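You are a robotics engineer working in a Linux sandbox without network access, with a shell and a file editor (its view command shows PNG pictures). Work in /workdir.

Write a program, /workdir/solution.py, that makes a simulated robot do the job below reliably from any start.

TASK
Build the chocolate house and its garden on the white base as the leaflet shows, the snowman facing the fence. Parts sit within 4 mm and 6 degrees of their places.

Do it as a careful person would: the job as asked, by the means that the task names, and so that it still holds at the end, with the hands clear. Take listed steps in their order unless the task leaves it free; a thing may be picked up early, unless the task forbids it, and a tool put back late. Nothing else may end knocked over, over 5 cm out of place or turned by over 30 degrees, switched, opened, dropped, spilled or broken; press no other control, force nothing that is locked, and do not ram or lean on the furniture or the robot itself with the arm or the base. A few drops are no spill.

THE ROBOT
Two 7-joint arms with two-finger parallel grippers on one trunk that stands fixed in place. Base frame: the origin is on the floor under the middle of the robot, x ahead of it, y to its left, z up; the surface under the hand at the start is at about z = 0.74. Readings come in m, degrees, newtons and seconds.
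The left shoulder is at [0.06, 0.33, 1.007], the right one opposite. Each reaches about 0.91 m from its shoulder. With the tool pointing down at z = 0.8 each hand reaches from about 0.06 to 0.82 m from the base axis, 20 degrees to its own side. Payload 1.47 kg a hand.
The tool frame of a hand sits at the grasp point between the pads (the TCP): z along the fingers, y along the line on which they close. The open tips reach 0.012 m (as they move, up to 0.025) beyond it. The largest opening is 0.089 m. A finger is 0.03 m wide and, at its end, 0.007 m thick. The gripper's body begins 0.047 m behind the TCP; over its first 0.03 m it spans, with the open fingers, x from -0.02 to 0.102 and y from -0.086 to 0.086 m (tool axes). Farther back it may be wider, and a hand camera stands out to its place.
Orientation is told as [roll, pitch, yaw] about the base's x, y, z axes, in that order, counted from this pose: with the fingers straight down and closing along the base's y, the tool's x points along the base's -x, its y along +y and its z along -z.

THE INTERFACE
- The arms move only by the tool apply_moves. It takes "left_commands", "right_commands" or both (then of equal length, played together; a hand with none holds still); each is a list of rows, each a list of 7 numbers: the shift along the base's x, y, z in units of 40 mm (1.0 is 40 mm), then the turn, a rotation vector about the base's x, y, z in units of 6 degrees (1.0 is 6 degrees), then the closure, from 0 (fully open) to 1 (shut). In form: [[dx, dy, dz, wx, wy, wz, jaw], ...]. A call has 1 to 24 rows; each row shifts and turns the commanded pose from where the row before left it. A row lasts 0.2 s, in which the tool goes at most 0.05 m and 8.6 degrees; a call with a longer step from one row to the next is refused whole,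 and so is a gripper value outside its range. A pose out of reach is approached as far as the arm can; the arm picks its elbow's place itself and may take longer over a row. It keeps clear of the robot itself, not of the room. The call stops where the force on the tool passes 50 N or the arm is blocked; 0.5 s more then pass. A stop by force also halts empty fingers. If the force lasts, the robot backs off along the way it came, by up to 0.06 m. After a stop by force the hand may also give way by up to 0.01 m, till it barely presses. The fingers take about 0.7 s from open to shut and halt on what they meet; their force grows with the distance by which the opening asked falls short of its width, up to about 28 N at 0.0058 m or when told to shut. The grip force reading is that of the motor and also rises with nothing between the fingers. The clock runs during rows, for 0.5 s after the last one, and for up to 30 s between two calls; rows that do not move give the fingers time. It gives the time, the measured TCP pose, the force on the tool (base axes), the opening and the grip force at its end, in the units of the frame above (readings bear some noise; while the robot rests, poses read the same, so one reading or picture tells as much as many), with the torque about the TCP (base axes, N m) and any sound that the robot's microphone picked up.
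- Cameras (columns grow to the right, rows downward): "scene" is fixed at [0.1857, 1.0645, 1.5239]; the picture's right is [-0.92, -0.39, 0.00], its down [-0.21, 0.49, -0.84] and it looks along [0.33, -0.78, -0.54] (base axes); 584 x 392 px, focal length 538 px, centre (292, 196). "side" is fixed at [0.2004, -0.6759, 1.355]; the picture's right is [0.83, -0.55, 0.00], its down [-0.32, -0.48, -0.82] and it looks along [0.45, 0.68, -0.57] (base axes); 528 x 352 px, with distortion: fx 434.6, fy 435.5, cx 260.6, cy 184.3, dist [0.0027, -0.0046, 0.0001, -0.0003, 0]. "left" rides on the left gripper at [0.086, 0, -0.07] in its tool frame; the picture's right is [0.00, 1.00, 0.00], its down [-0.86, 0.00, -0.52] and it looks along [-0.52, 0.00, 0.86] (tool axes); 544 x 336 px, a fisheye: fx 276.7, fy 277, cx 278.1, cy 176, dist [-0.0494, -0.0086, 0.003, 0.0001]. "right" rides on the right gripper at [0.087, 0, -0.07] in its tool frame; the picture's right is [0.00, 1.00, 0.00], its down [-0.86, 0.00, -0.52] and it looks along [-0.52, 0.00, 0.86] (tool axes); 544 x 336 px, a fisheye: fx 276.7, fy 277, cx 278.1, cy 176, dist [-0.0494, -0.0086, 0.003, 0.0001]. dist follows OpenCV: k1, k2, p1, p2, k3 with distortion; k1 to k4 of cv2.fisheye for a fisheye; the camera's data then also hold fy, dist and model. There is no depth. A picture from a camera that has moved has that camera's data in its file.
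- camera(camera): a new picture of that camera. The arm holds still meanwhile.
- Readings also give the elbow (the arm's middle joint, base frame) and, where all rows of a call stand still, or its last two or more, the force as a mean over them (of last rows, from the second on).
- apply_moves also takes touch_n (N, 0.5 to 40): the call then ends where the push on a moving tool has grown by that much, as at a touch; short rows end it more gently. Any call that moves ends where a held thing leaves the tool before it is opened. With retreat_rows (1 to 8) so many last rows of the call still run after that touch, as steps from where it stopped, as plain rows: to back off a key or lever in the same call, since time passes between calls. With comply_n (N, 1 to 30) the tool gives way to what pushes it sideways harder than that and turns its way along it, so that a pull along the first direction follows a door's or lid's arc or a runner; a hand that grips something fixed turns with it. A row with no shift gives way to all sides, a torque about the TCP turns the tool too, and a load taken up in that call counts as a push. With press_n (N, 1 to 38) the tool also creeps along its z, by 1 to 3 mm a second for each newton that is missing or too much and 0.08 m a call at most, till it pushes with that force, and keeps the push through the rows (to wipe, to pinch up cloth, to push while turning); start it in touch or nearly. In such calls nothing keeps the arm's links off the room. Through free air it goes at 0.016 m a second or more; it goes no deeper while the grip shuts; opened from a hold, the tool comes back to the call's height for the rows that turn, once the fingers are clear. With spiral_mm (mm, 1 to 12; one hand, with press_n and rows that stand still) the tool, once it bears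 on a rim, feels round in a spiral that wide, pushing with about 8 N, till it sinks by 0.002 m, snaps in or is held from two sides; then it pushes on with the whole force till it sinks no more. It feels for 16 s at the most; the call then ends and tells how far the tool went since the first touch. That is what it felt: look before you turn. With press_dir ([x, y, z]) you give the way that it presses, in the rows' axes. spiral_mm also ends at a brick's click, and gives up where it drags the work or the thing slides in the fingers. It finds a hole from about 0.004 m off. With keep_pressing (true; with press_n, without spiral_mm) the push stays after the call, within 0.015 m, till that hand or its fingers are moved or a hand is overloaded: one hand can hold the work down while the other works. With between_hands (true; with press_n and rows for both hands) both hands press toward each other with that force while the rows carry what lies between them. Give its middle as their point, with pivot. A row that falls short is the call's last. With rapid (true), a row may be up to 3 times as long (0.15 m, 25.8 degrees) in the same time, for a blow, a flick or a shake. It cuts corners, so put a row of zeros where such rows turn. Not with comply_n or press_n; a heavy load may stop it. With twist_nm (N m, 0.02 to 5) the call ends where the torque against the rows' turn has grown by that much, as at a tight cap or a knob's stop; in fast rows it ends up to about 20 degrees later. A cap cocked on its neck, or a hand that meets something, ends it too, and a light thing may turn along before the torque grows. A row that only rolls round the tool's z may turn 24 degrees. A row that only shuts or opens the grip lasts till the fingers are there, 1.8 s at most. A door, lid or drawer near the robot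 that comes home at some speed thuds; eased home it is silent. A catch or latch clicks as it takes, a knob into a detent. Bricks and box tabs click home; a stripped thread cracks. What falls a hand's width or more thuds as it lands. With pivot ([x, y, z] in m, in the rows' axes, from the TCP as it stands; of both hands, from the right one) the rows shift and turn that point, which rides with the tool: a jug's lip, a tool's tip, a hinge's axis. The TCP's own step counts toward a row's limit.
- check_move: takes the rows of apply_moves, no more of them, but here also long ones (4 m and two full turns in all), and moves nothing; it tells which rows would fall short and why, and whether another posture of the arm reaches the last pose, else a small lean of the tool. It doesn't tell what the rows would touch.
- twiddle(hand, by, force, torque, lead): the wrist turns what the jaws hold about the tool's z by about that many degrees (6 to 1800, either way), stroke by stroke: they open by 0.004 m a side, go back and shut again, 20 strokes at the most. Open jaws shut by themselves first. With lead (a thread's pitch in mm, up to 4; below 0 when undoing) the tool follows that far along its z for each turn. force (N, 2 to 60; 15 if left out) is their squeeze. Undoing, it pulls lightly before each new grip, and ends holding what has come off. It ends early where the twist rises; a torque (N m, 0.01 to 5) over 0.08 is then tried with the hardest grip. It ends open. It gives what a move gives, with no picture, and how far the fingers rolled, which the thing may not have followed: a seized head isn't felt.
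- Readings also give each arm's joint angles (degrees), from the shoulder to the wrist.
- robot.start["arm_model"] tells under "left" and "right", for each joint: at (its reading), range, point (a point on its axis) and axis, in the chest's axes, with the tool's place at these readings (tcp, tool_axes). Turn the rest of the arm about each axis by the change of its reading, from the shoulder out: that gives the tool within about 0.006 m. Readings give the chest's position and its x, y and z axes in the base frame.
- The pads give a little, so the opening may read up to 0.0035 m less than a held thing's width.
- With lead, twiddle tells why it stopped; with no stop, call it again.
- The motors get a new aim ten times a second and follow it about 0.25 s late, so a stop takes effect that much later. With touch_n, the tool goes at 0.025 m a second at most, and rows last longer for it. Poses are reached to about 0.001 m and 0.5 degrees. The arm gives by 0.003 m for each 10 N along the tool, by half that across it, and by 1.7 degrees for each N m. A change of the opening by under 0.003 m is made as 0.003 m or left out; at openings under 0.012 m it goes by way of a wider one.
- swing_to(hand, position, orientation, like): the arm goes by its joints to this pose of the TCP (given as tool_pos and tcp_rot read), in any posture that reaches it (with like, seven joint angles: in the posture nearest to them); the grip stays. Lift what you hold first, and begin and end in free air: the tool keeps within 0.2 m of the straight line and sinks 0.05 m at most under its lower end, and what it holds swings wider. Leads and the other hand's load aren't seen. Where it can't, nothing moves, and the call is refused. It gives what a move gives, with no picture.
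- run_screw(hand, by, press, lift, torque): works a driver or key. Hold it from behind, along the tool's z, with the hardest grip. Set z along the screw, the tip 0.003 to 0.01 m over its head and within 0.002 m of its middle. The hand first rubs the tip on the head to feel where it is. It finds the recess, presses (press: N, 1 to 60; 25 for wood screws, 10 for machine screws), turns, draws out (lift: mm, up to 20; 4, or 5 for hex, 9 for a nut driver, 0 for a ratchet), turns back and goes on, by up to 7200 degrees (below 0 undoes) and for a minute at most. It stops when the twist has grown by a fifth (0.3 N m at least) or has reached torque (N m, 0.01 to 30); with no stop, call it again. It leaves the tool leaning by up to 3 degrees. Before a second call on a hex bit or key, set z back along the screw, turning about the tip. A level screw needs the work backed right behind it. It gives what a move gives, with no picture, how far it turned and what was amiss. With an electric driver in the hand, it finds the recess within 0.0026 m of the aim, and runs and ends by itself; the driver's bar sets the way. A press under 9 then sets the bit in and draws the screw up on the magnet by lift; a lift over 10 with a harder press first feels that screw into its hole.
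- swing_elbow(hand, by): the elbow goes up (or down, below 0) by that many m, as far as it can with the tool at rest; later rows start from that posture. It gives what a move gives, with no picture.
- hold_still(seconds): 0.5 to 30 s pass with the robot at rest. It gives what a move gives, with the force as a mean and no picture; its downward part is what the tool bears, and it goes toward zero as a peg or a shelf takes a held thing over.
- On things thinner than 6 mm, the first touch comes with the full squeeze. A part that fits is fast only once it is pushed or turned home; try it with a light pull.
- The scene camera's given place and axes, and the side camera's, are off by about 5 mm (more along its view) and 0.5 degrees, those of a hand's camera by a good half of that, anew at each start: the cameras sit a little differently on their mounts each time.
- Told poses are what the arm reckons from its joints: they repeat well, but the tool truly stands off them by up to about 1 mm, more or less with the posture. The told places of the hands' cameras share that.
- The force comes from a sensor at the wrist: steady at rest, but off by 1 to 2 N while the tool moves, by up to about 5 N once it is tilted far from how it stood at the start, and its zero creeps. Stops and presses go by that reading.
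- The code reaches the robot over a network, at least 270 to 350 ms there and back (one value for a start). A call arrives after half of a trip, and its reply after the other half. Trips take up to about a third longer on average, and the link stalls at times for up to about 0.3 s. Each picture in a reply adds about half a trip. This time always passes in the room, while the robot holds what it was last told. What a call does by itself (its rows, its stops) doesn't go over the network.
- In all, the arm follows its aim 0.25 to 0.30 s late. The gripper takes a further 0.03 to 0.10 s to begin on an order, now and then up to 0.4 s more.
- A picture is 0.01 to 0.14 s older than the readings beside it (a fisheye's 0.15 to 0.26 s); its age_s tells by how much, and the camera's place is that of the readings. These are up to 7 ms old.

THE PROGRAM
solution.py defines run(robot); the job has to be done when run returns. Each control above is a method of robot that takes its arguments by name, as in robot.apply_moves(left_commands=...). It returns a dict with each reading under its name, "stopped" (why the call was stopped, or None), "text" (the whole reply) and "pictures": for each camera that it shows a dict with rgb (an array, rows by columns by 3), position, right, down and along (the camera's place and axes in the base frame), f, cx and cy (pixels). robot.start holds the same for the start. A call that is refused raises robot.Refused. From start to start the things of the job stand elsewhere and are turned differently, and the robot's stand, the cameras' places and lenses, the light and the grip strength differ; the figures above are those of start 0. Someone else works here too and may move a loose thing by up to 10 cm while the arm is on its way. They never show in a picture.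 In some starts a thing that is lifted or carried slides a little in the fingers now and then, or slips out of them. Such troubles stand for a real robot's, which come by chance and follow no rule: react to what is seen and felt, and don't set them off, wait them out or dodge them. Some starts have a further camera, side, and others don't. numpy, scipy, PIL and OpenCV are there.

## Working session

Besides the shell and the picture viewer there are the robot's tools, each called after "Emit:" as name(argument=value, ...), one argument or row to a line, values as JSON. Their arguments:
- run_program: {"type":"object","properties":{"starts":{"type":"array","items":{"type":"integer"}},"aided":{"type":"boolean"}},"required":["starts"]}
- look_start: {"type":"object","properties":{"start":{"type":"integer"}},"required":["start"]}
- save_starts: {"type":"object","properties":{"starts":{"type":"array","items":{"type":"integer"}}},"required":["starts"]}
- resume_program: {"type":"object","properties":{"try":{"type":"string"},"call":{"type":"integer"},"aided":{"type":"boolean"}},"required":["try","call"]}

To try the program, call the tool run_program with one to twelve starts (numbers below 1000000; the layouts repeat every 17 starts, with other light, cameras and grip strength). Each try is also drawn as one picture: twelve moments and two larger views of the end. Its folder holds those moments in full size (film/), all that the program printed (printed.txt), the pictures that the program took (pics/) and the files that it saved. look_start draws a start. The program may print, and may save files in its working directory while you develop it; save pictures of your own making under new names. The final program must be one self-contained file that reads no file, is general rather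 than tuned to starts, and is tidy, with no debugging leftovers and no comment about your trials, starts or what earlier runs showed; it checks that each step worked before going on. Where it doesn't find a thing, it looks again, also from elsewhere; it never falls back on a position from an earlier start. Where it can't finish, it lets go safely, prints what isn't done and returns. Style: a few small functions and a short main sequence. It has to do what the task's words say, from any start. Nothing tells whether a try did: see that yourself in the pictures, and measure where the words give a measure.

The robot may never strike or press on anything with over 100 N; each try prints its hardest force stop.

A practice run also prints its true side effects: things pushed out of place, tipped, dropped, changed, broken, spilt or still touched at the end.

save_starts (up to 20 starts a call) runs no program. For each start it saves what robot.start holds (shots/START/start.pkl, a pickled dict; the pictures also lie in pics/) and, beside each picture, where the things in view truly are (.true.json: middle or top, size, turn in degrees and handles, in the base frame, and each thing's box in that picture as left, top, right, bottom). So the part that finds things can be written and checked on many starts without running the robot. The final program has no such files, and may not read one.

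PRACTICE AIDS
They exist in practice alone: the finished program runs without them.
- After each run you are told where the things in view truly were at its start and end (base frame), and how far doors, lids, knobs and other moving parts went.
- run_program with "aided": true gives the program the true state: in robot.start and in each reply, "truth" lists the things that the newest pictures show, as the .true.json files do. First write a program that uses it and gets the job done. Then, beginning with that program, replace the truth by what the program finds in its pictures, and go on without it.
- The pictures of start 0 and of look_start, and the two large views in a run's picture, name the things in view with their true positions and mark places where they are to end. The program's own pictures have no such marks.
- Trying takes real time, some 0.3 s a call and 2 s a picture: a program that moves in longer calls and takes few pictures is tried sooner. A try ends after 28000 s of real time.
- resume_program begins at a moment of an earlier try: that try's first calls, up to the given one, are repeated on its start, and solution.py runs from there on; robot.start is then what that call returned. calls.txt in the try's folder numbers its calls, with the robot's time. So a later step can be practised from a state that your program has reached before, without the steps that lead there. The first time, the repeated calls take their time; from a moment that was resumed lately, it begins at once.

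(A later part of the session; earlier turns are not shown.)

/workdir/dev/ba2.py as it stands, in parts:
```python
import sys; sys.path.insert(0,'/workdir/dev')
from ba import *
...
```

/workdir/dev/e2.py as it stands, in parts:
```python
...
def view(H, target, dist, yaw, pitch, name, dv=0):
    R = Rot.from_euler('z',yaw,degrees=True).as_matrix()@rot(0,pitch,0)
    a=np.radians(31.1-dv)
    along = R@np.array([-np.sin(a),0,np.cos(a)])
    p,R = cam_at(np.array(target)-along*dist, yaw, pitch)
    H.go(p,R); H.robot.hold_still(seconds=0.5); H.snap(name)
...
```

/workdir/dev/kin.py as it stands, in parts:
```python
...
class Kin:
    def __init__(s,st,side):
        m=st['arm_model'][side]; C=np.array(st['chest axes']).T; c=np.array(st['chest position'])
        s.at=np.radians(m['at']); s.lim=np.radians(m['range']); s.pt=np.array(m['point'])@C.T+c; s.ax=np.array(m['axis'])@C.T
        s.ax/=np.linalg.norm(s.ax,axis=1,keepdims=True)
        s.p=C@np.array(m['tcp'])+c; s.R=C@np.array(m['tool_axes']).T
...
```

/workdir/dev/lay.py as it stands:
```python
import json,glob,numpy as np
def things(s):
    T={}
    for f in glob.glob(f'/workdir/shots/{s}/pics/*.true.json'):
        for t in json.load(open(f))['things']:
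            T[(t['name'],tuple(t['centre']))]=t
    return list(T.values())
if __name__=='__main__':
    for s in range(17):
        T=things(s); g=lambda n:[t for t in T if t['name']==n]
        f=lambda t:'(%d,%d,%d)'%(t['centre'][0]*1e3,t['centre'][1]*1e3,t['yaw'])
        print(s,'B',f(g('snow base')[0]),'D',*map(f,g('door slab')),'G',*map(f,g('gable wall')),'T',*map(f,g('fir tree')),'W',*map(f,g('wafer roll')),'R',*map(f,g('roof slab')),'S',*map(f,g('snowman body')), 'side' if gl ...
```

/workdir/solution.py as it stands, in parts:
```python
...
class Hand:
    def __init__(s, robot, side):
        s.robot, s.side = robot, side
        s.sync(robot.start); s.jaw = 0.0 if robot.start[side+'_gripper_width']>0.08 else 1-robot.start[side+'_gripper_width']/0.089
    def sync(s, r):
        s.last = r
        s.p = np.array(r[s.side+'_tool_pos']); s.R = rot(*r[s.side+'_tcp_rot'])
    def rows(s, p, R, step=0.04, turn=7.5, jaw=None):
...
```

View /workdir/v/m1.png

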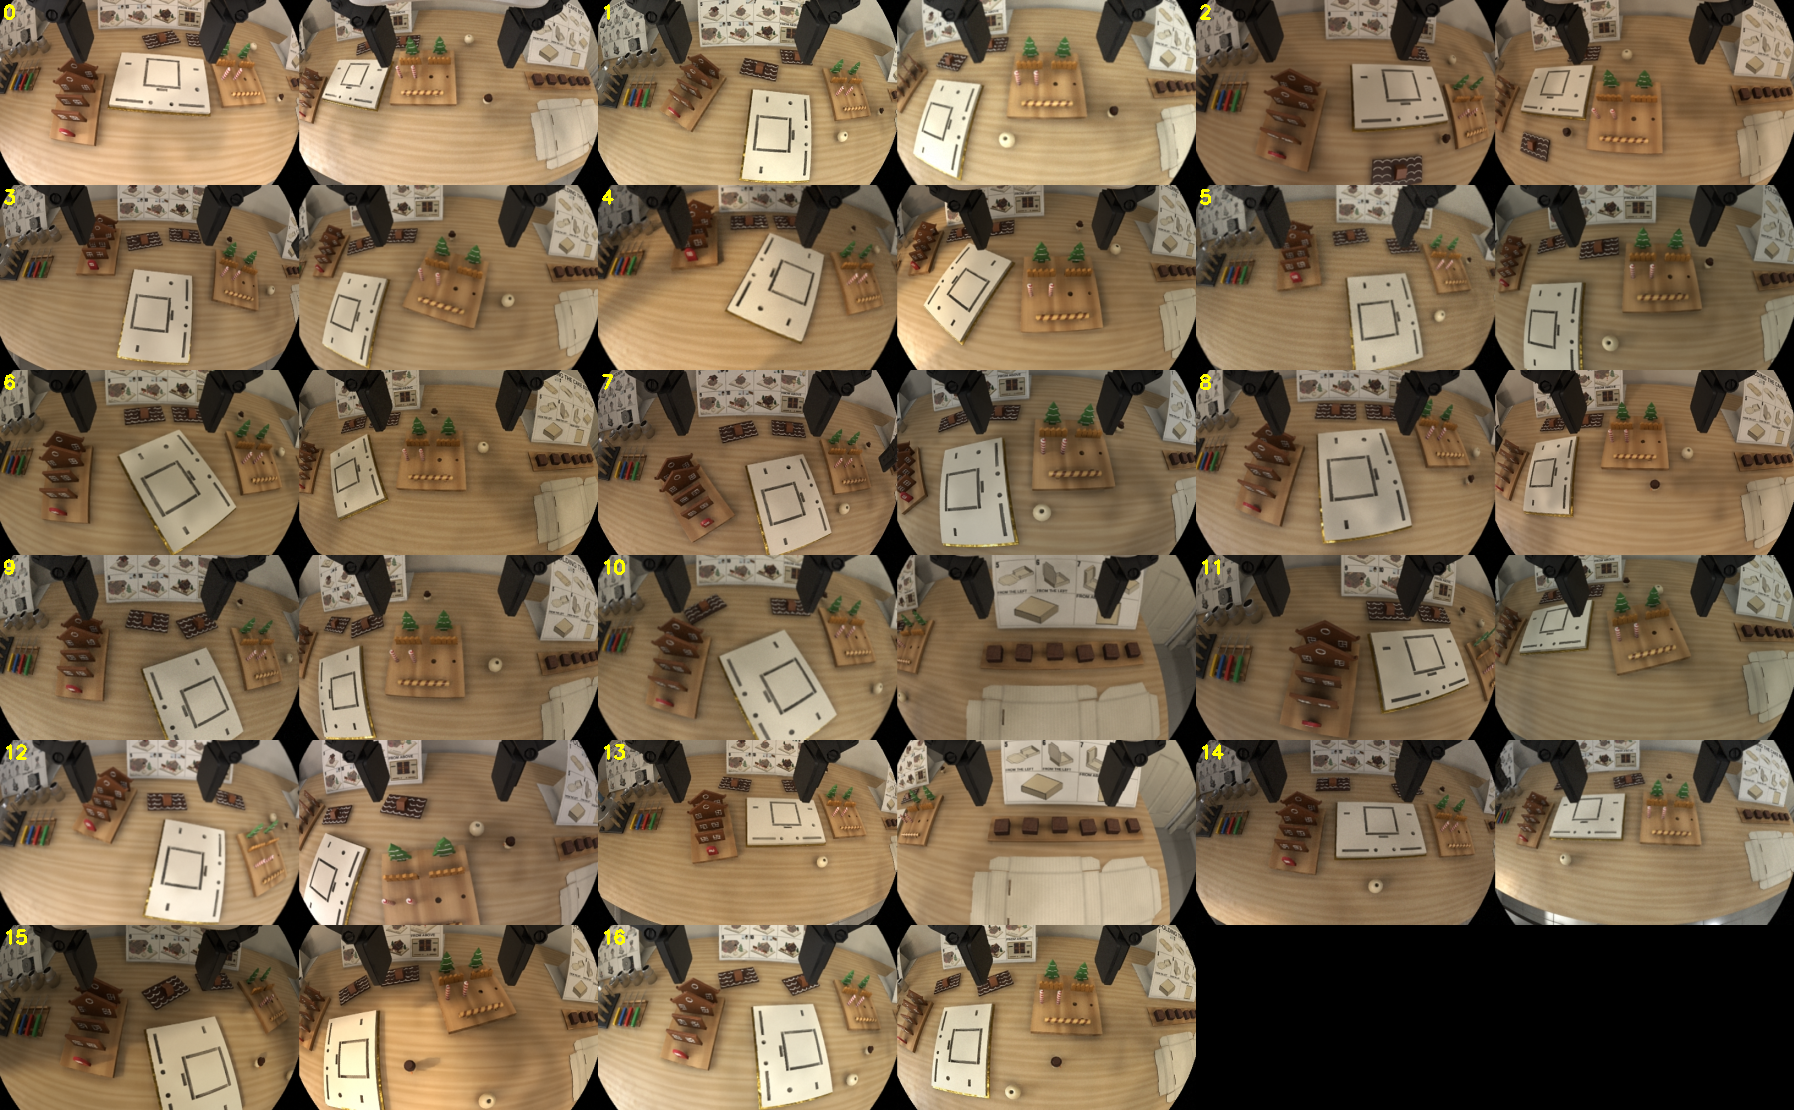

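View /workdir/v/m2.png

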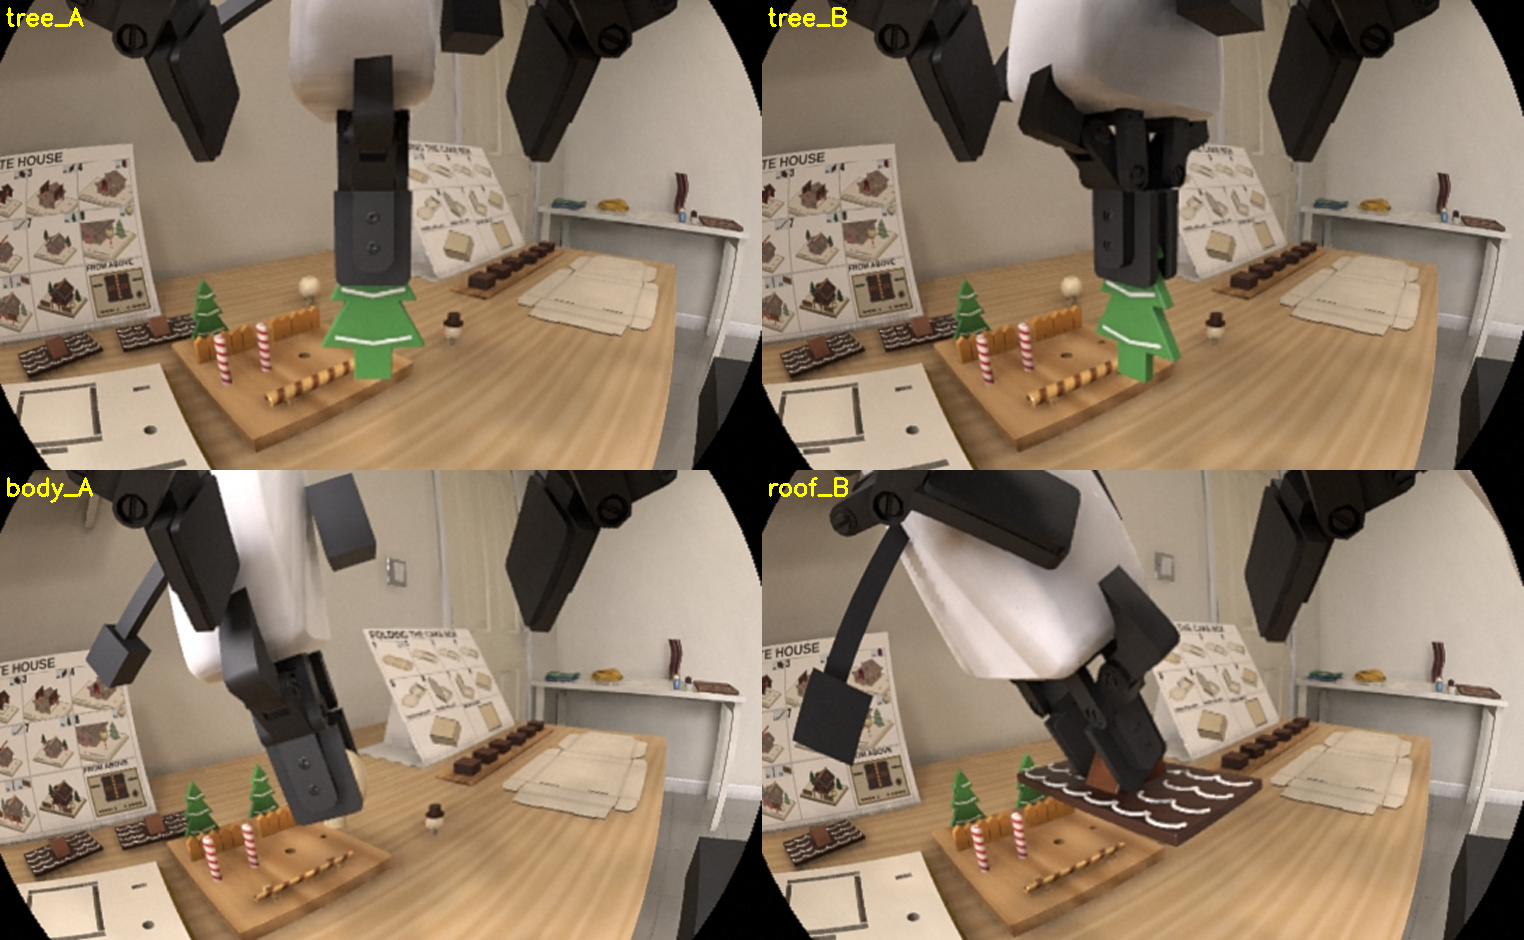

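```bash
mkdir -p /workdir/src; cd /workdir; cat > src/a_geometry.py <<'E'
"""Build the chocolate house and its garden, in the order of the leaflet.

Lengths are in mm, angles in degrees and poses are 4 x 4 matrices in the robot's base frame.
"""
import functools
import itertools

import cv2
import numpy as np
from numpy.linalg import inv, norm
from scipy import ndimage
from scipy.optimize import least_squares
from scipy.spatial import ConvexHull
from scipy.spatial.transform import Rotation


class Trouble(Exception):
    """A step did not work."""


# ---------------------------------------------------------------- poses

def shift(x=0.0, y=0.0, z=0.0):
    pose = np.eye(4)
    pose[:3, 3] = x, y, z
    return pose


def twist(step):
    """The pose given by a shift and a rotation vector."""
    pose = shift(*step[:3])
    pose[:3, :3] = Rotation.from_rotvec(step[3:6], degrees=True).as_matrix()
    return pose


def untwist(pose):
    return np.r_[pose[:3, 3], Rotation.from_matrix(pose[:3, :3]).as_rotvec(degrees=True)]


def turn(axis, angle):
    return twist(angle * np.eye(6)[3 + "xyz".index(axis)])


def carry(pose, points):
    return points @ pose[:3, :3].T + pose[:3, 3]


def unit(vectors):
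    return vectors / (norm(vectors, axis=-1, keepdims=True) + 1e-12)


def gap(start, goal):
    """Shift and turn from one pose to another, in the base's axes."""
    return np.r_[goal[:3, 3] - start[:3, 3], untwist(goal @ inv(start))[3:]]


def stepped(pose, step):
    """The pose shifted, and turned about its own origin, in the base's axes."""
    return shift(*pose[:3, 3]) @ twist(step) @ shift(*-pose[:3, 3]) @ pose


DOWN = turn("y", 180)


# ---------------------------------------------------------------- shapes

class Solid:
    """A convex solid: its bounding planes and points along its edges."""

    def __init__(self, corners, colour=None, spacing=2.5):
        self.corners, self.colour = np.array(corners, float), colour
        hull = ConvexHull(self.corners)
        self.planes = np.unique(hull.equations.round(5), axis=0)
        self.middle = self.corners.mean(0)
        self.radius = norm(self.corners - self.middle, axis=1).max()
        edges = []
        for face, others in enumerate(hull.neighbors):
            for corner, other in enumerate(others):
                first, second = hull.equations[[face, other], :3]
                if face < other and first @ second < 0.9999:
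                    a, b = self.corners[np.delete(hull.simplices[face], corner)]
                    edges += [[p, unit(b - a), first, second, first + second] for p in dots(a, b, spacing)]
        self.edges = np.array(edges)

    def entry(self, origin, rays):
        """How far along each unit ray the solid begins; infinite for a miss."""
        found = np.full(len(rays), np.inf)
        near = norm(np.cross(rays, self.middle - origin), axis=1) < self.radius
        slope = rays[near] @ self.planes[:, :3].T + 1e-12
        length = -(self.planes @ np.r_[origin, 1]) / slope
        enter = np.where(slope < 0, length, -np.inf).max(1)
        leave = np.where(slope > 0, length, np.inf).min(1)
        found[near] = np.where((enter < leave) & (leave > 0), enter, np.inf)
        return found

    def distance(self, points, limit=30.0):
        near = points[norm(points - self.middle, axis=1) < self.radius + limit]
        return (near @ self.planes[:, :3].T + self.planes[:, 3]).max(1).min(initial=limit)


class Shape:
    """Convex solids joined rigidly. Marks are edges drawn on a face; they stand in for the outline."""

    def __init__(self, solids, marks=None):
        self.solids, self.marks = solids, marks
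        self.edges = np.concatenate([solid.edges for solid in solids])
        self.points = self.edges[:, 0]


class Thing:
    """A shape at a pose."""

    def __init__(self, name, shape, pose=None):
        self.name, self.shape, self.pose = name, shape, pose

    def at(self, pose):
        return Thing(self.name, self.shape, pose)

    def entry(self, origin, rays):
        local = inv(self.pose)
        origin, rays = carry(local, origin), rays @ local[:3, :3].T
        return np.min([solid.entry(origin, rays) for solid in self.shape.solids], axis=0)

    def distance(self, other):
        """The clearance to another thing, up to 30 mm; below zero where they overlap."""
        found = []
        for a, b in ((self, other), (other, self)):
            points = carry(inv(a.pose) @ b.pose, b.shape.points)
            found += [solid.distance(points) for solid in a.shape.solids]
        return min(found)


def dots(a, b, spacing):
    count = max(1, round(norm(b - a) / spacing))
    return a + (np.arange(count)[:, None] + 0.5) / count * (b - a)


def box(xs, ys, zs, colour=None, spacing=2.5):
    return Solid(list(itertools.product(xs, ys, zs)), colour, spacing)


def plate(outline, colour, thickness=7.0, x=0.0):
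    """A convex outline in x and z, given thickness along y."""
    return Solid([(x + u, y, v) for u, v in outline for y in (-thickness / 2, thickness / 2)], colour)


def mirrored(half):
    return half + [(-u, v) for u, v in half if u]


def turned(profile, colour, sides=20):
    """A convex profile of (radius, z) swept round the z axis."""
    angles = np.arange(sides) * 2 * np.pi / sides
    return Solid([(r * np.cos(a), r * np.sin(a), z) for r, z in profile for a in angles], colour)


def ball(radius, height, colour, top=80):
    angles = np.radians(np.linspace(-80, top, 11))
    return turned([(radius * np.cos(a), height + radius * np.sin(a)) for a in angles], colour)


def rim(corners, z, spacing=3.0):
    """Edge marks round a level polygon; the dark side is to the left of its course."""
    corners = np.array([(x, y, z) for x, y in corners], float)
    up, marks = np.array([0.0, 0.0, 1.0]), []
    for a, b in zip(corners, np.roll(corners, -1, axis=0)):
        marks += [[p, unit(b - a), up, -up, np.cross(up, unit(b - a))] for p in dots(a, b, spacing)]
    return np.array(marks)


def oblong(x, y, half_x, half_y):
    return [(x - half_x, y - half_y), (x + half_x, y - half_y), (x + half_x, y + half_y), (x - half_x, y + half_y)]


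def circle(x, y, radius, sides=16):
    return [(x + radius * np.cos(a), y + radius * np.sin(a)) for a in np.arange(sides) * 2 * np.pi / sides]
E
cat > src/b_kit.py <<'E'


# ---------------------------------------------------------------- the kit
# A part's origin is the middle of its foot. The base's origin is the middle of its top, with the fence toward -y.

BOARD, SOCKET = 16.0, 10.0
SLOPE = np.degrees(np.arctan(0.75))

SLOTS = [(0, -24.5, 50.35, 3.85), (0, 68.5, 50.35, 3.85), (-46.5, 22, 3.85, 40.85), (46.5, 22, 3.85, 40.85),
         (0, -34.5, 14.35, 3.85), (-101, 45, 9.35, 3.85), (101, 45, 9.35, 3.85),
         (-80, -74, 35.35, 3.85), (80, -74, 35.35, 3.85)]
HOLES = [(97, -25, 6.45), (-26, -74, 5.45), (26, -74, 5.45)]

BASE = Shape([box((-130, 130), (-90, 90), (-BOARD, 0), "white", 8)],
             np.concatenate([rim(oblong(*slot), 0) for slot in SLOTS] + [rim(circle(*hole), 0) for hole in HOLES]
                            + [rim(oblong(0, 0, 130, 90)[::-1], 0, 6)]))
GABLE = Shape([plate(mirrored([(50, 0), (50, 62.5), (0, 100)]), "brown")]
              + [plate([(side * u, v) for u, v in outline], "brown") for side in (-1, 1) for outline in
                 ([(50, 50), (58.5, 50), (57, 57.3), (50, 62.5)], [(58.5, 50), (65.4, 60), (61.2, 62.9), (57, 57.3)])])
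WALL = Shape([plate(mirrored([(40.5, 0), (40.5, 61)]), "brown")])
DOOR = Shape([plate(mirrored([(14, 0)] + circle(0, 42, 14)[:4] + [(0, 56)]), "red")])
ROOF = Shape([box((-34.5, 34.5), (-61, 61), (0, 7), "dark"), plate([(17, 7), (-1, 31), (-25, 7)], "brown", 24)])
WAFER = Shape([turned([(6.5, -60), (6.5, 60)], "biscuit")])
TREE = Shape([plate(mirrored(half), "green") for half in
              ([(9, 0), (9, 18)], [(25, 18), (12, 42)], [(19, 42), (8, 63)], [(13.5, 63), (0, 88)])])
BODY = Shape([ball(17.5, 22.5, "cream", 72), turned([(6, 0), (6, 7)], "cream")])
HEAD = Shape([ball(11, 19, "cream"), turned([(3.5, 0), (3.5, 9)], "cream"), turned([(11, 28), (11, 31)], "dark"),
              turned([(7.2, 31), (7.2, 41)], "dark"),
              Solid([(x, -10, z) for x, z in circle(0, 19, 2, 8)] + [(0, -18, 19)], "orange", 1)])
STICK = Shape([turned([(5, 0), (5, 60)], "candy")])
FENCE = Shape([plate(mirrored([(7, 0), (7, 33), (0, 40)]), "orange", x=x) for x in range(-28, 29, 14)])


@functools.lru_cache(None)
def hand_shape(opening):
    """The gripper with its camera and wrist, in the tool's frame."""
    half = opening / 2
    tip = fingertip(opening)
    finger = [(half, tip), (half + 7, tip), (half + 32, tip - 59), (half + 26, tip - 68), (half, tip - 45)]
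    knuckle = [(half + 32, tip - 59), (half + 45, tip - 82), (42, -97), (20, -80)]
    solids = [Solid([(x, side * y, z) for x in (-width, width) for y, z in outline], spacing=4)
              for side in (-1, 1) for outline, width in ((finger, 15.5), (knuckle, 9))]
    return Shape(solids + [box((-21, 21), (-45, 45), (-80, -47), spacing=5),
                           box((-38, 38), (-52, 52), (-260, -58), spacing=8),
                           box((-72, -38), (-22, 22), (-125, -80), spacing=5),
                           box((70, 112), (-22, 22), (-100, -58), spacing=5)])


def fingertip(opening):
    """How far the tips reach beyond the TCP; the fingers ride on a parallelogram."""
    return np.sqrt(55 ** 2 - (opening / 2 - 9) ** 2) - 29.9
E
cat > src/c_vision.py <<'E'


# ---------------------------------------------------------------- seeing

def told_camera(picture):
    pose = shift(*1000 * np.array(picture["position"]))
    pose[:3, :3] = Rotation.from_matrix(np.array([picture[k] for k in ("right", "down", "along")]).T).as_matrix()
    return pose


class View:
    """A picture from a hand's fisheye camera, with that hand in the way."""

    def __init__(self, picture, camera, hand):
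        self.rgb = np.asarray(picture["rgb"], np.float32)
        self.focal = np.array([picture["f"], picture.get("fy", picture["f"])])
        self.centre = np.array([picture["cx"], picture["cy"]])
        self.lens = np.r_[np.array(picture["dist"])[3::-1], 1.0]
        self.camera, self.hand = camera, hand
        lit = (cv2.blur(self.rgb.max(2), (3, 3)) > 9).astype(np.uint8)
        self.field = cv2.erode(cv2.fillConvexPoly(0 * lit, cv2.convexHull(cv2.findNonZero(lit)), 1),
                               np.ones((9, 9), np.uint8), borderValue=0)

    def pixels(self, points):
        local = (points - self.camera[:3, 3]) @ self.camera[:3, :3]
        angle = np.minimum(np.arctan2(norm(local[..., :2], axis=-1), local[..., 2]), 1.5)
        return unit(local[..., :2]) * (angle * np.polyval(self.lens, angle ** 2))[..., None] * self.focal + self.centre

    def shows(self, pixels):
        column, row = np.clip(pixels.round().astype(int), 0, np.array(self.field.shape[::-1]) - 1).T
        return self.field[row, column].T > 0

    def colours(self, pixels):
        pixels = pixels.astype(np.float32)
        return cv2.remap(self.rgb, pixels[..., 0], pixels[..., 1], cv2.INTER_CUBIC, borderMode=cv2.BORDER_REPLICATE)

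    def outline(self, thing, others):
        """The points of a thing's outline that the picture should show, with the direction out of the thing."""
        eye = self.camera[:3, 3]
        edges = thing.shape.edges if thing.shape.marks is None else thing.shape.marks
        points = carry(thing.pose, edges[:, 0])
        tangent, first, second, outward = np.moveaxis(edges[:, 1:] @ thing.pose[:3, :3].T, 1, 0)
        sight = points - eye
        normal = unit(np.cross(tangent, sight))
        normal *= np.sign((normal * outward).sum(1))[:, None]
        keep = ((first * sight).sum(1) * (second * sight).sum(1) < 0) & self.shows(self.pixels(points))
        keep &= norm(np.cross(tangent, unit(sight)), axis=1) > 0.25
        points, normal, sight = points[keep], normal[keep], sight[keep]
        depth = norm(sight, axis=1)
        inner, outer = (unit(unit(sight) + side * 1.5 / self.focal[0] * normal) for side in (-1, 1))
        seen = np.ones(len(points), bool)
        if thing.shape.marks is None:
            seen = np.isinf(thing.entry(eye, outer))
        for other in [self.hand] + others:
            if other is not thing:
                seen &= (other.entry(eye, inner) > depth - 1) & (other.entry(eye, outer) > depth - 1)
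        return points[seen], normal[seen]


class Trace:
    """The strength of edges found across the outline of some things in one view."""
    STEP = 0.25

    def __init__(self, view, things, others, reach):
        self.view = view
        self.points, normal = map(np.concatenate, zip(*[view.outline(thing, others) for thing in things]))
        self.start = view.pixels(self.points)
        along = unit(view.pixels(self.points + 0.1 * unit(np.cross(normal, self.points - view.camera[:3, 3])))
                     - self.start)
        self.across = along[:, ::-1] * (1, -1)
        self.across *= np.sign(((view.pixels(self.points + 0.1 * normal) - self.start) * self.across).sum(1))[:, None]
        self.offsets = np.arange(-reach - 2, reach + 2.01, self.STEP)
        self.strength = np.zeros((len(self.points), len(self.offsets)))
        if len(self.points):
            line = self.start[:, None] + self.offsets[:, None] * self.across[:, None]
            profile = sum(view.colours(line + k * along[:, None]) for k in (-1, 0, 1)) / 3
            slope = ndimage.gaussian_filter1d(profile, 2.5, axis=1, order=1) / self.STEP
            strength = norm(slope, axis=2) if things[0].shape.marks is None else np.maximum(-slope.sum(2) / 1.73, 0)
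            self.strength = strength / (norm(profile, axis=2).mean(1, keepdims=True) + 60)

    def moved(self, change):
        """How many pixels each point goes across its edge when the things are moved."""
        return ((self.view.pixels(carry(change, self.points)) - self.start) * self.across).sum(1)

    def nearest(self, expected):
        """The offset of the clear edge closest to the expected one; nan where there is none."""
        before, here, after = self.strength[:, :-2], self.strength[:, 1:-1], self.strength[:, 2:]
        peak = (here > before) & (here >= after) & (here > 0.018)
        peak &= here > 0.45 * ndimage.maximum_filter1d(here, 13, axis=1)
        place = self.offsets[1:-1] + self.STEP * 0.5 * (before - after) / np.minimum(before - 2 * here + after, -1e-9)
        miss = np.where(peak, abs(place - expected[:, None]), np.inf)
        return np.where(peak.any(1), place[np.arange(len(place)), miss.argmin(1)], np.nan)


def best_trial(traces, slopes, spans):
    """The step on a grid that lays the outline on the most edges."""
    count = int(min(21, 9000 ** (1 / len(spans)))) | 1
    trials = np.array(list(itertools.product(*[np.linspace(-span, span, count) for span in spans])))
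    blur = max(1.0, np.median(abs(slopes) @ spans) / count / Trace.STEP)
    strength = np.concatenate([trace.strength for trace in traces])
    strength = ndimage.gaussian_filter1d(strength / (strength + 0.04), blur, axis=1)
    strength -= strength.mean(1, keepdims=True)
    rows = np.arange(0, len(strength), 1 + len(strength) // 500)
    columns = np.rint(trials @ slopes[rows].T / Trace.STEP + strength.shape[1] // 2).astype(int)
    inside = (columns >= 0) & (columns < strength.shape[1])
    return trials[(strength[rows, np.where(inside, columns, 0)] * inside).sum(1).argmax()]


def fit(things, views, others, spans, frame=None):
    """Move things as one so that their outline lies on the pictures' edges; return the share that does.

    spans holds how far they may be off along and about each axis of frame, the first thing's by default."""
    spans = np.array(spans, float)
    free = np.flatnonzero(spans)
    frame = things[0].pose if frame is None else frame
    total, share = np.zeros(len(free)), 0.0

    def change(step):
        return frame @ twist(step @ np.eye(6)[free]) @ inv(frame)

    for stage in range(3):
        traces = [Trace(view, things, others, 3 if stage else 16) for view in views]
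        slopes = np.array([np.concatenate([trace.moved(change(0.01 * axis)) for trace in traces]) / 0.01
                           for axis in np.eye(len(free))]).T
        if len(slopes) < 12:
            return 0.0
        step = np.r_[np.zeros(len(free)) if stage else best_trial(traces, slopes, spans[free]), 0.0]
        slopes = np.c_[slopes, np.ones(len(slopes))]
        ends = np.cumsum([len(trace.points) for trace in traces])[:-1]
        prior = np.diag(np.r_[1 / spans[free] ** 2, 10.0])
        for scale in (1.5, 1.0, 0.7, 0.5, 0.5):
            expected = slopes @ step
            found = np.concatenate([t.nearest(e) for t, e in zip(traces, np.split(expected, ends))])
            miss = np.nan_to_num(found - expected, nan=99.0)
            weighted = slopes.T / (1 + (miss / scale) ** 2) ** 2
            step += np.linalg.solve(weighted @ slopes + prior, weighted @ miss - prior @ (step + np.r_[total, 0]))
        movement, share = change(step[:-1]), np.mean(abs(miss) < 0.8)
        for thing in things:
            thing.pose = movement @ thing.pose
        frame, total = movement @ frame, total + step[:-1]
    return share
E
cat > dev/build.sh <<'E'
#!/bin/bash
# usage: build.sh [extra files]
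cd /workdir; cat src/*.py "$@" > solution.py; cat src/*.py > dev/core.py; python3 -m py_compile solution.py && wc -l solution.py
E
chmod +x dev/build.sh; dev/build.sh
cat > dev/tools.py <<'E'
import sys; sys.path.insert(0,'/workdir/dev')
from core import *
import pickle, glob, json, time
np.set_printoptions(precision=2, suppress=True, linewidth=170)
def load(run,n): return pickle.load(open(glob.glob(f'/workdir/runs/{run}*/{n}.pkl')[0],'rb'))
MOUNT0=shift(86.4,0,-70.1)@turn('y',-31.1)@turn('z',90)
CORR0={'left':twist([0.67,1.7,1.47,-.05,.04,-.01]),'right':twist([2.8,4.4,-5.1,-.16,-.28,-.22])}
def toolof(r,side):
    T=shift(*1000*np.array(r[side+'_tool_pos'])); T[:3,:3]=Rotation.from_euler('xyz',r[side+'_tcp_rot'],degrees=True).as_matrix(); return T@DOWN
def oldview(run,n):
    d=load(run,n); cam=told_camera(d['pic']); tool=cam@inv(MOUNT0)
    side=min(('left','right'),key=lambda s:norm(toolof(d['reply'],s)[:3,3]-tool[:3,3]))
    v=View(d['pic'],cam@CORR0[side],Thing('hand',hand_shape(round(d['reply'][side+'_gripper_width']*1000)),tool)); v.d=d; v.side=side
    return v
def draw(v,things,others=(),scale=3,crop=None,pad=12,label=''):
    im=cv2.resize(np.clip(v.rgb[:,:,::-1],0,255).astype(np.uint8),None,fx=scale,fy=scale,interpolation=cv2.INTER_CUBIC); al=[]
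    for t in things:
        p,n=v.outline(t,list(others)); uv=(v.pixels(p)+.5)*scale-.5; al.append(uv)
        for u in uv: cv2.circle(im,(int(round(u[0])),int(round(u[1]))),1,(255,255,0),-1)
    if crop:
        al=np.concatenate(al)
        c=(al.min(0)+al.max(0))/2 if len(al) else np.array([272,168])*scale
        im=cv2.getRectSubPix(im,crop,(float(round(c[0])),float(round(c[1]))))
    im=np.ascontiguousarray(im[::-1,::-1]); cv2.putText(im,label,(3,16),0,.55,(0,255,255),2)
    return im
def mont(ims,cols,out='m1'):
    ims=list(ims)
    while len(ims)%cols: ims.append(ims[0]*0)
    cv2.imwrite(f'/workdir/v/{out}.png',np.vstack([np.hstack(ims[i:i+cols]) for i in range(0,len(ims),cols)]))
E
python3 - <<'E'
import sys; sys.path.insert(0,'dev')
from tools import *
d=load('006','tree_B'); print({k:v for k,v in d['pic'].items() if k!='rgb'})
ims=[]
for n in ['tree_A','tree_B','body_A','body_B','roof_A','roof_B']:
    v=oldview('006',n); o=v.d['other']
    h=Thing('h',hand_shape(round(o['right_gripper_width']*1000)),toolof(o,'right'))
    ims.append(draw(v,[Thing('s',Shape([s]),h.pose) for s in h.shape.solids],scale=2)[:560,200:840])
mont(ims,3)
E
```

```text
368 solution.py
{'position': array([0.28, 0.04, 0.95]), 'right': array([ 0.71,  0.71, -0.  ]), 'down': array([ 0.11, -0.11,  0.99]), 'along': array([ 0.7 , -0.7 , -0.16]), 'f': 276.7, 'cx': 278.1, 'cy': 176.0, 'fy': 277.0, 'dist': array([-0.05, -0.01,  0.  ,  0.  ]), 'model': 'fisheye', 'age_s': 0.257}
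```

View /workdir/v/m1.png

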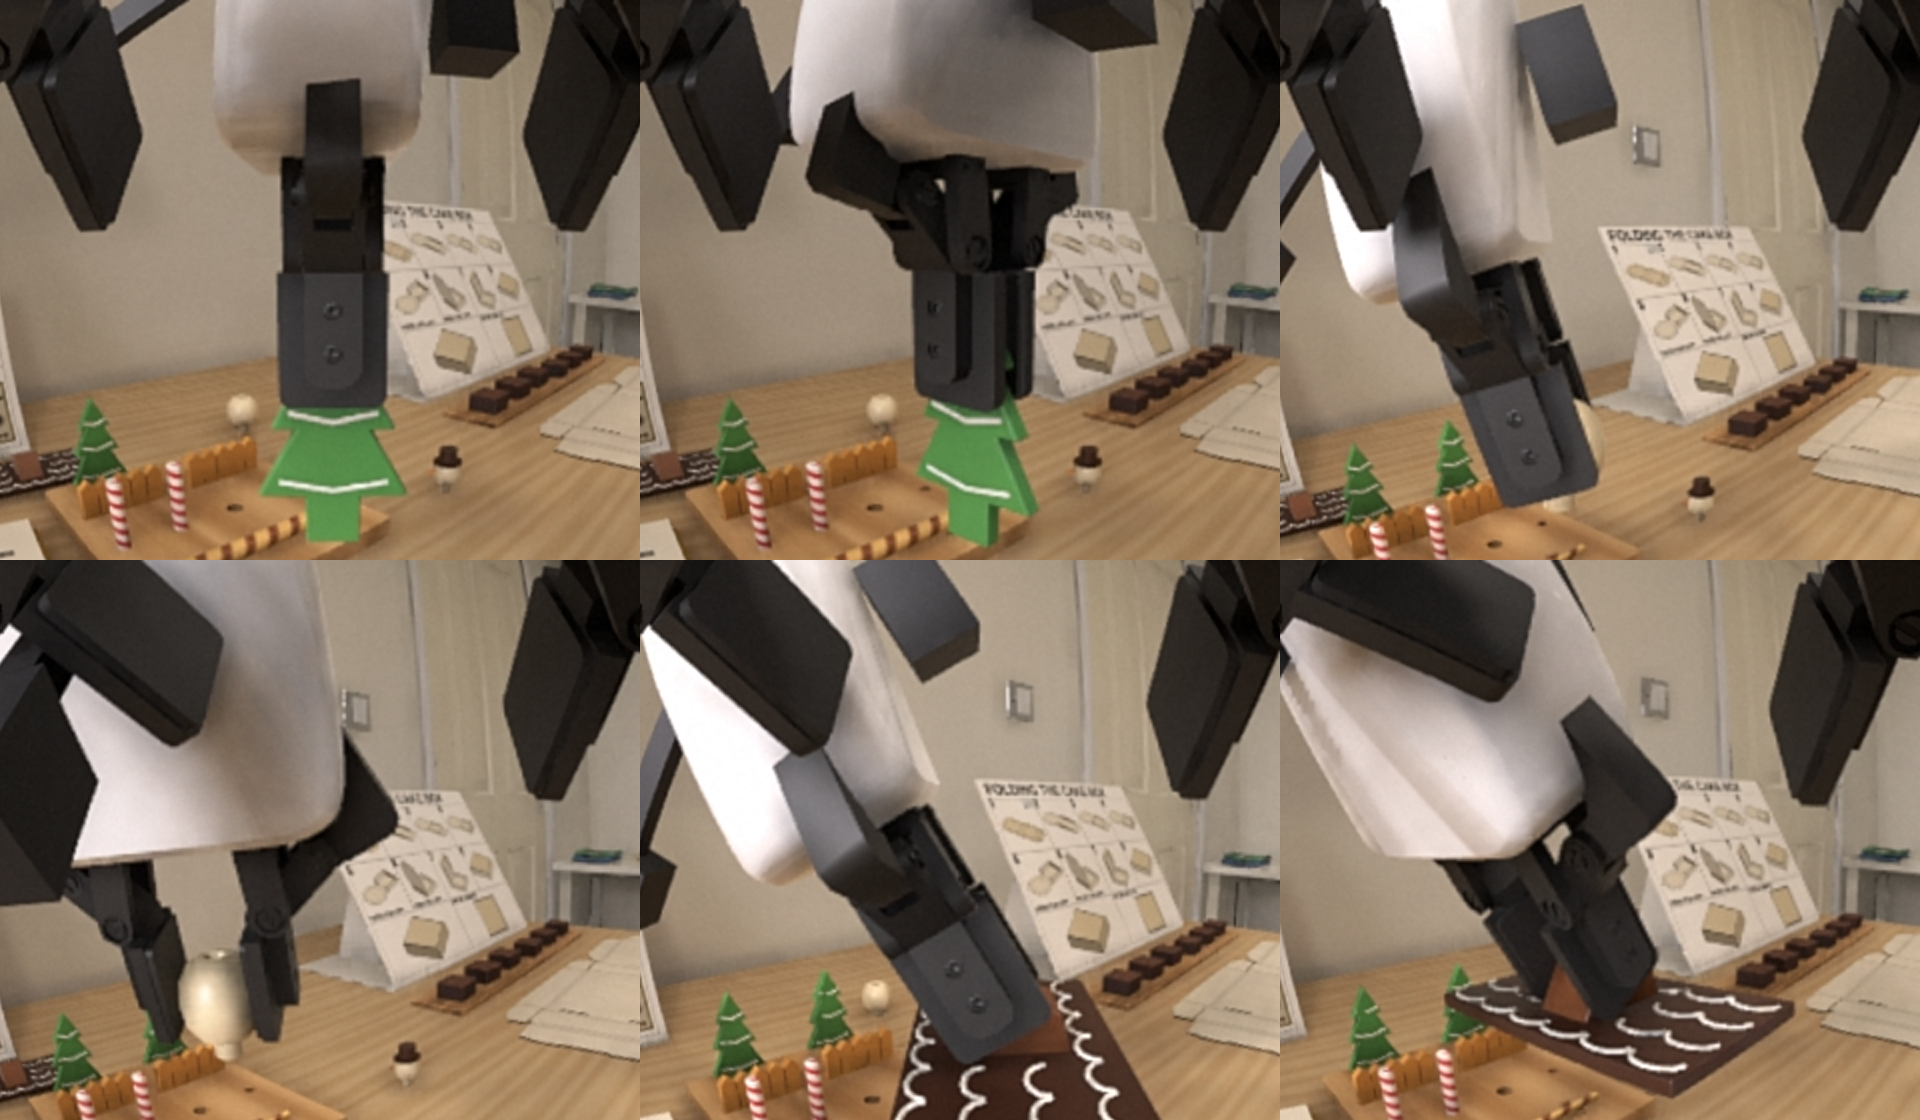

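```bash
cd /workdir; sed -i 's/(enter < leave) \& (leave > 0)/(enter < leave) \& (enter > 0)/' src/a_geometry.py; dev/build.sh; cat > dev/t_hand.py <<'E'
import sys; sys.path.insert(0,'dev')
from tools import *
ims=[]
for n in ['tree_A','tree_B','body_A','body_B','roof_A','roof_B']:
    v=oldview('006',n); o=v.d['other']
    h=Thing('h',hand_shape(round(o['right_gripper_width']*1000)),toolof(o,'right'))
    ims.append(draw(v,[Thing('s',Shape([s]),h.pose) for s in h.shape.solids],scale=1.6)[:450,60:680])
mont(ims,3)
E
python3 dev/t_hand.py
```

```text
368 solution.py
```

View /workdir/v/m1.png

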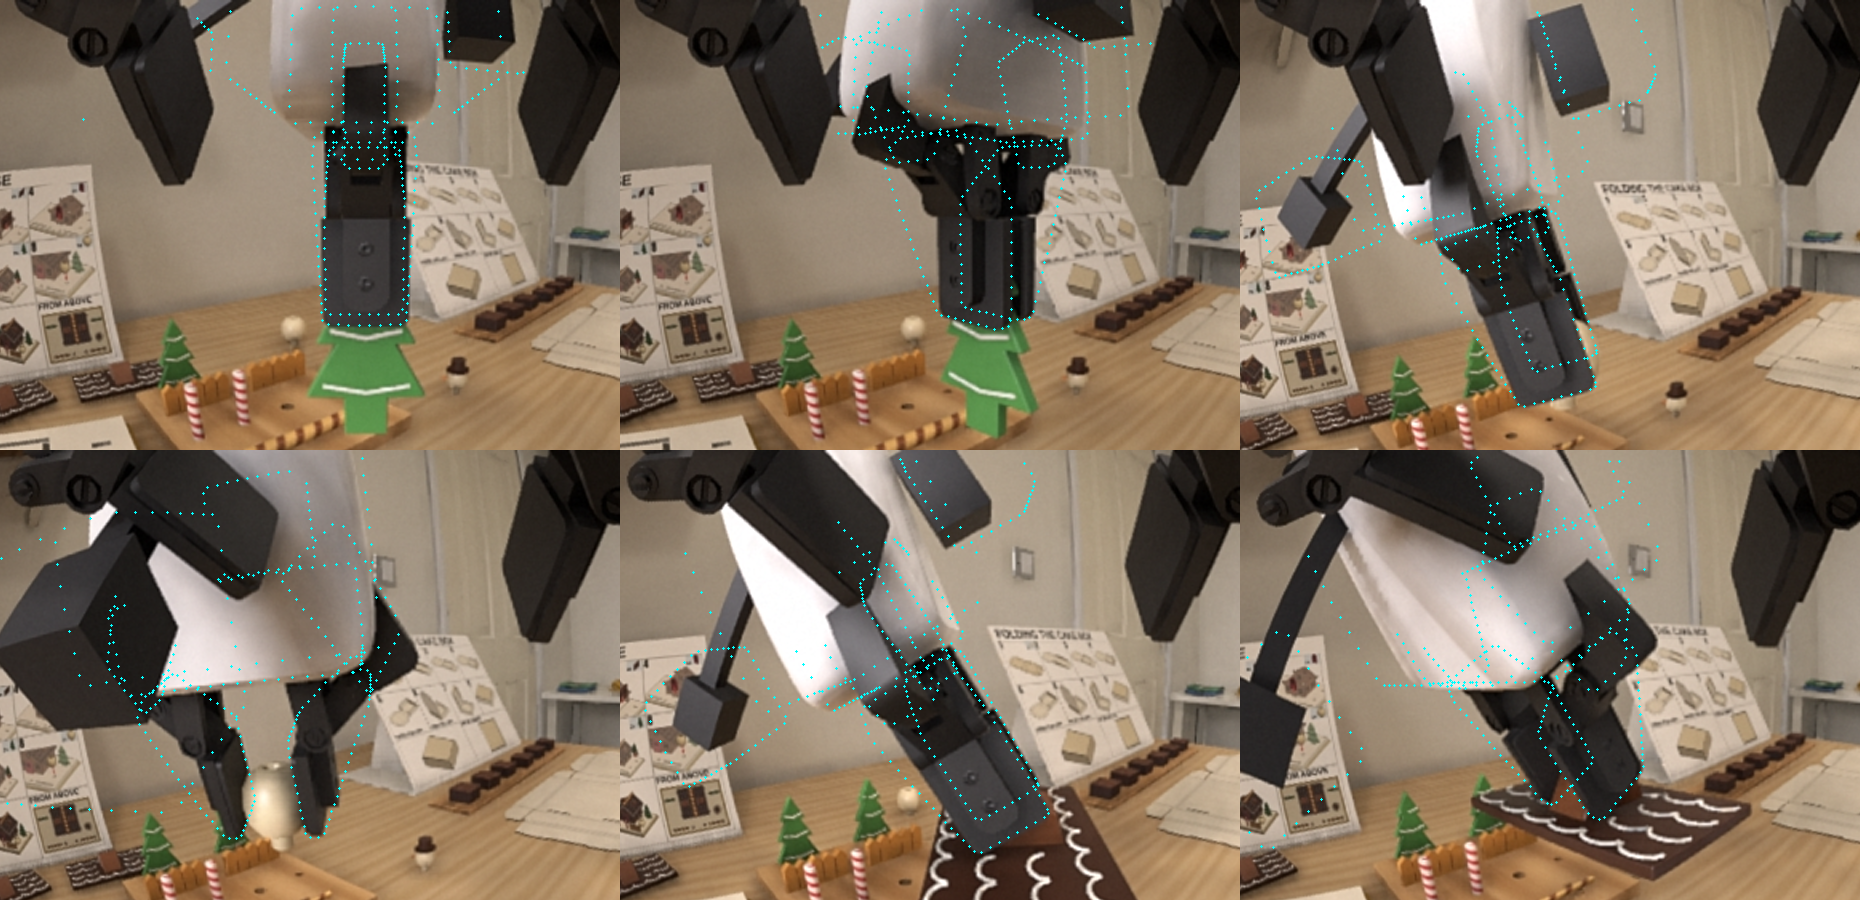

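```bash
cd /workdir; python3 - <<'E'
import re
s=open('src/b_kit.py').read()
a=s.index("    knuckle = [("); b=s.index("def fingertip")
s=s[:a]+'''    knuckle = [(half + 32, tip - 59), (60 + 0.31 * opening, -42 - 0.28 * opening), (62, -85), (20, -80)]
    solids = [Solid([(x, side * y, z) for x in (-width, width) for y, z in outline], spacing=4)
              for side in (-1, 1) for outline, width in ((finger, 15.5), (knuckle, 9))]
    body = [(x, y, z) for xs, half_y, z in (((-22, 30), 42, -47), ((-34, 38), 52, -62), ((-45, 45), 52, -270))
            for x in xs for y in (-half_y, half_y)]
    camera = [(x, y, z) for x, z in ((74, -78), (90, -58), (112, -80), (45, -140), (35, -125)) for y in (-15, 15)]
    return Shape(solids + [Solid(body, spacing=6), Solid(camera, spacing=5),
                           box((-64, -34), (-20, 20), (-125, -78), spacing=5)])


'''+s[b:]
open('src/b_kit.py','w').write(s)
E
dev/build.sh; python3 - <<'E'
import sys; sys.path.insert(0,'dev')
from tools import *
from lay import things
acc=[]
for s in range(17):
    T=things(s); g=lambda n:[np.array(t['centre'])*1000 for t in T if t['name']==n]
    w=g('wafer roll')[0]; tr=sorted(g('fir tree'),key=lambda p:-p[1]); m=(tr[0]+tr[1])/2; ey=unit((m-w)*[1,1,0]); ex=np.cross(ey,[0,0,1])
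    loc=lambda ps:sorted([((p-w)@ex,(p-w)@ey) for p in ps])
    r=loc(tr)+loc(g('fence panel'))+loc(g('candy stick'))
    if len(r)==6: acc.append(np.ravel(r))
print(np.mean(acc,0),np.std(acc,0).max(),len(acc))
base=Thing('base',BASE,shift(585,113.7,756.6)@turn('z',-95.4))
F=shift(504,345,746.5)@turn('z',-91)
rack=[Thing(n,s,F@shift(0,y)) for n,s,y in (('door',DOOR,-84),('wall',WALL,-42),('wall',WALL,0),('gable',GABLE,42),('gable',GABLE,84))]
vs=[oldview('003',f'k{i}') for i in range(6)]
t=time.time(); print(fit(rack,vs[:3],rack,(8,8,3,0,0,4),F),time.time()-t)
for p in rack:
    sh=fit([p],vs,rack,(2,2,1,0,0,1)); print(p.name,sh,untwist(inv(F)@p.pose))
for v in vs:
    q=[p.at(p.pose) for p in rack]; print([ (round(fit([p],[v],q,(2,2,0,0,0,1)),2),untwist(inv(r.pose)@p.pose)[[0,1,5]].round(1).tolist()) for p,r in zip(q,rack)])
bo=Thing('b',Shape([box((-60,60),(-110,110),(-6,10))]),F)
mont([draw(v,rack+[bo],rack,3,(900,640)) for v in vs[:4]],2)
E
```

```text
369 solution.py
[-46.94 154.36  46.94 154.28 -46.98 110.3   47.03 110.3  -72.    58.32 -26.    58.27] 0.46650445612211405 17Traceback (most recent call last):
  File "<stdin>", line 15, in <module>
  File "/workdir/dev/tools.py", line 12, in oldview
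    side=min(('left','right'),key=lambda s:norm(toolof(d['reply'],s)[:3,3]-tool[:3,3]))
  File "/workdir/dev/tools.py", line 12, in <lambda>
    side=min(('left','right'),key=lambda s:norm(toolof(d['reply'],s)[:3,3]-tool[:3,3]))
                                                ~~~~~~^^^^^^^^^^^^^^
  File "/workdir/dev/tools.py", line 9, in toolof
    T=shift(*1000*np.array(r[side+'_tool_pos'])); T[:3,:3]=Rotation.from_euler('xyz',r[side+'_tcp_rot'],degrees=True).as_matrix(); return T@DOWN
                           ~^^^^^^^^^^^^^^^^^^
KeyError: 'left_tool_pos'
```

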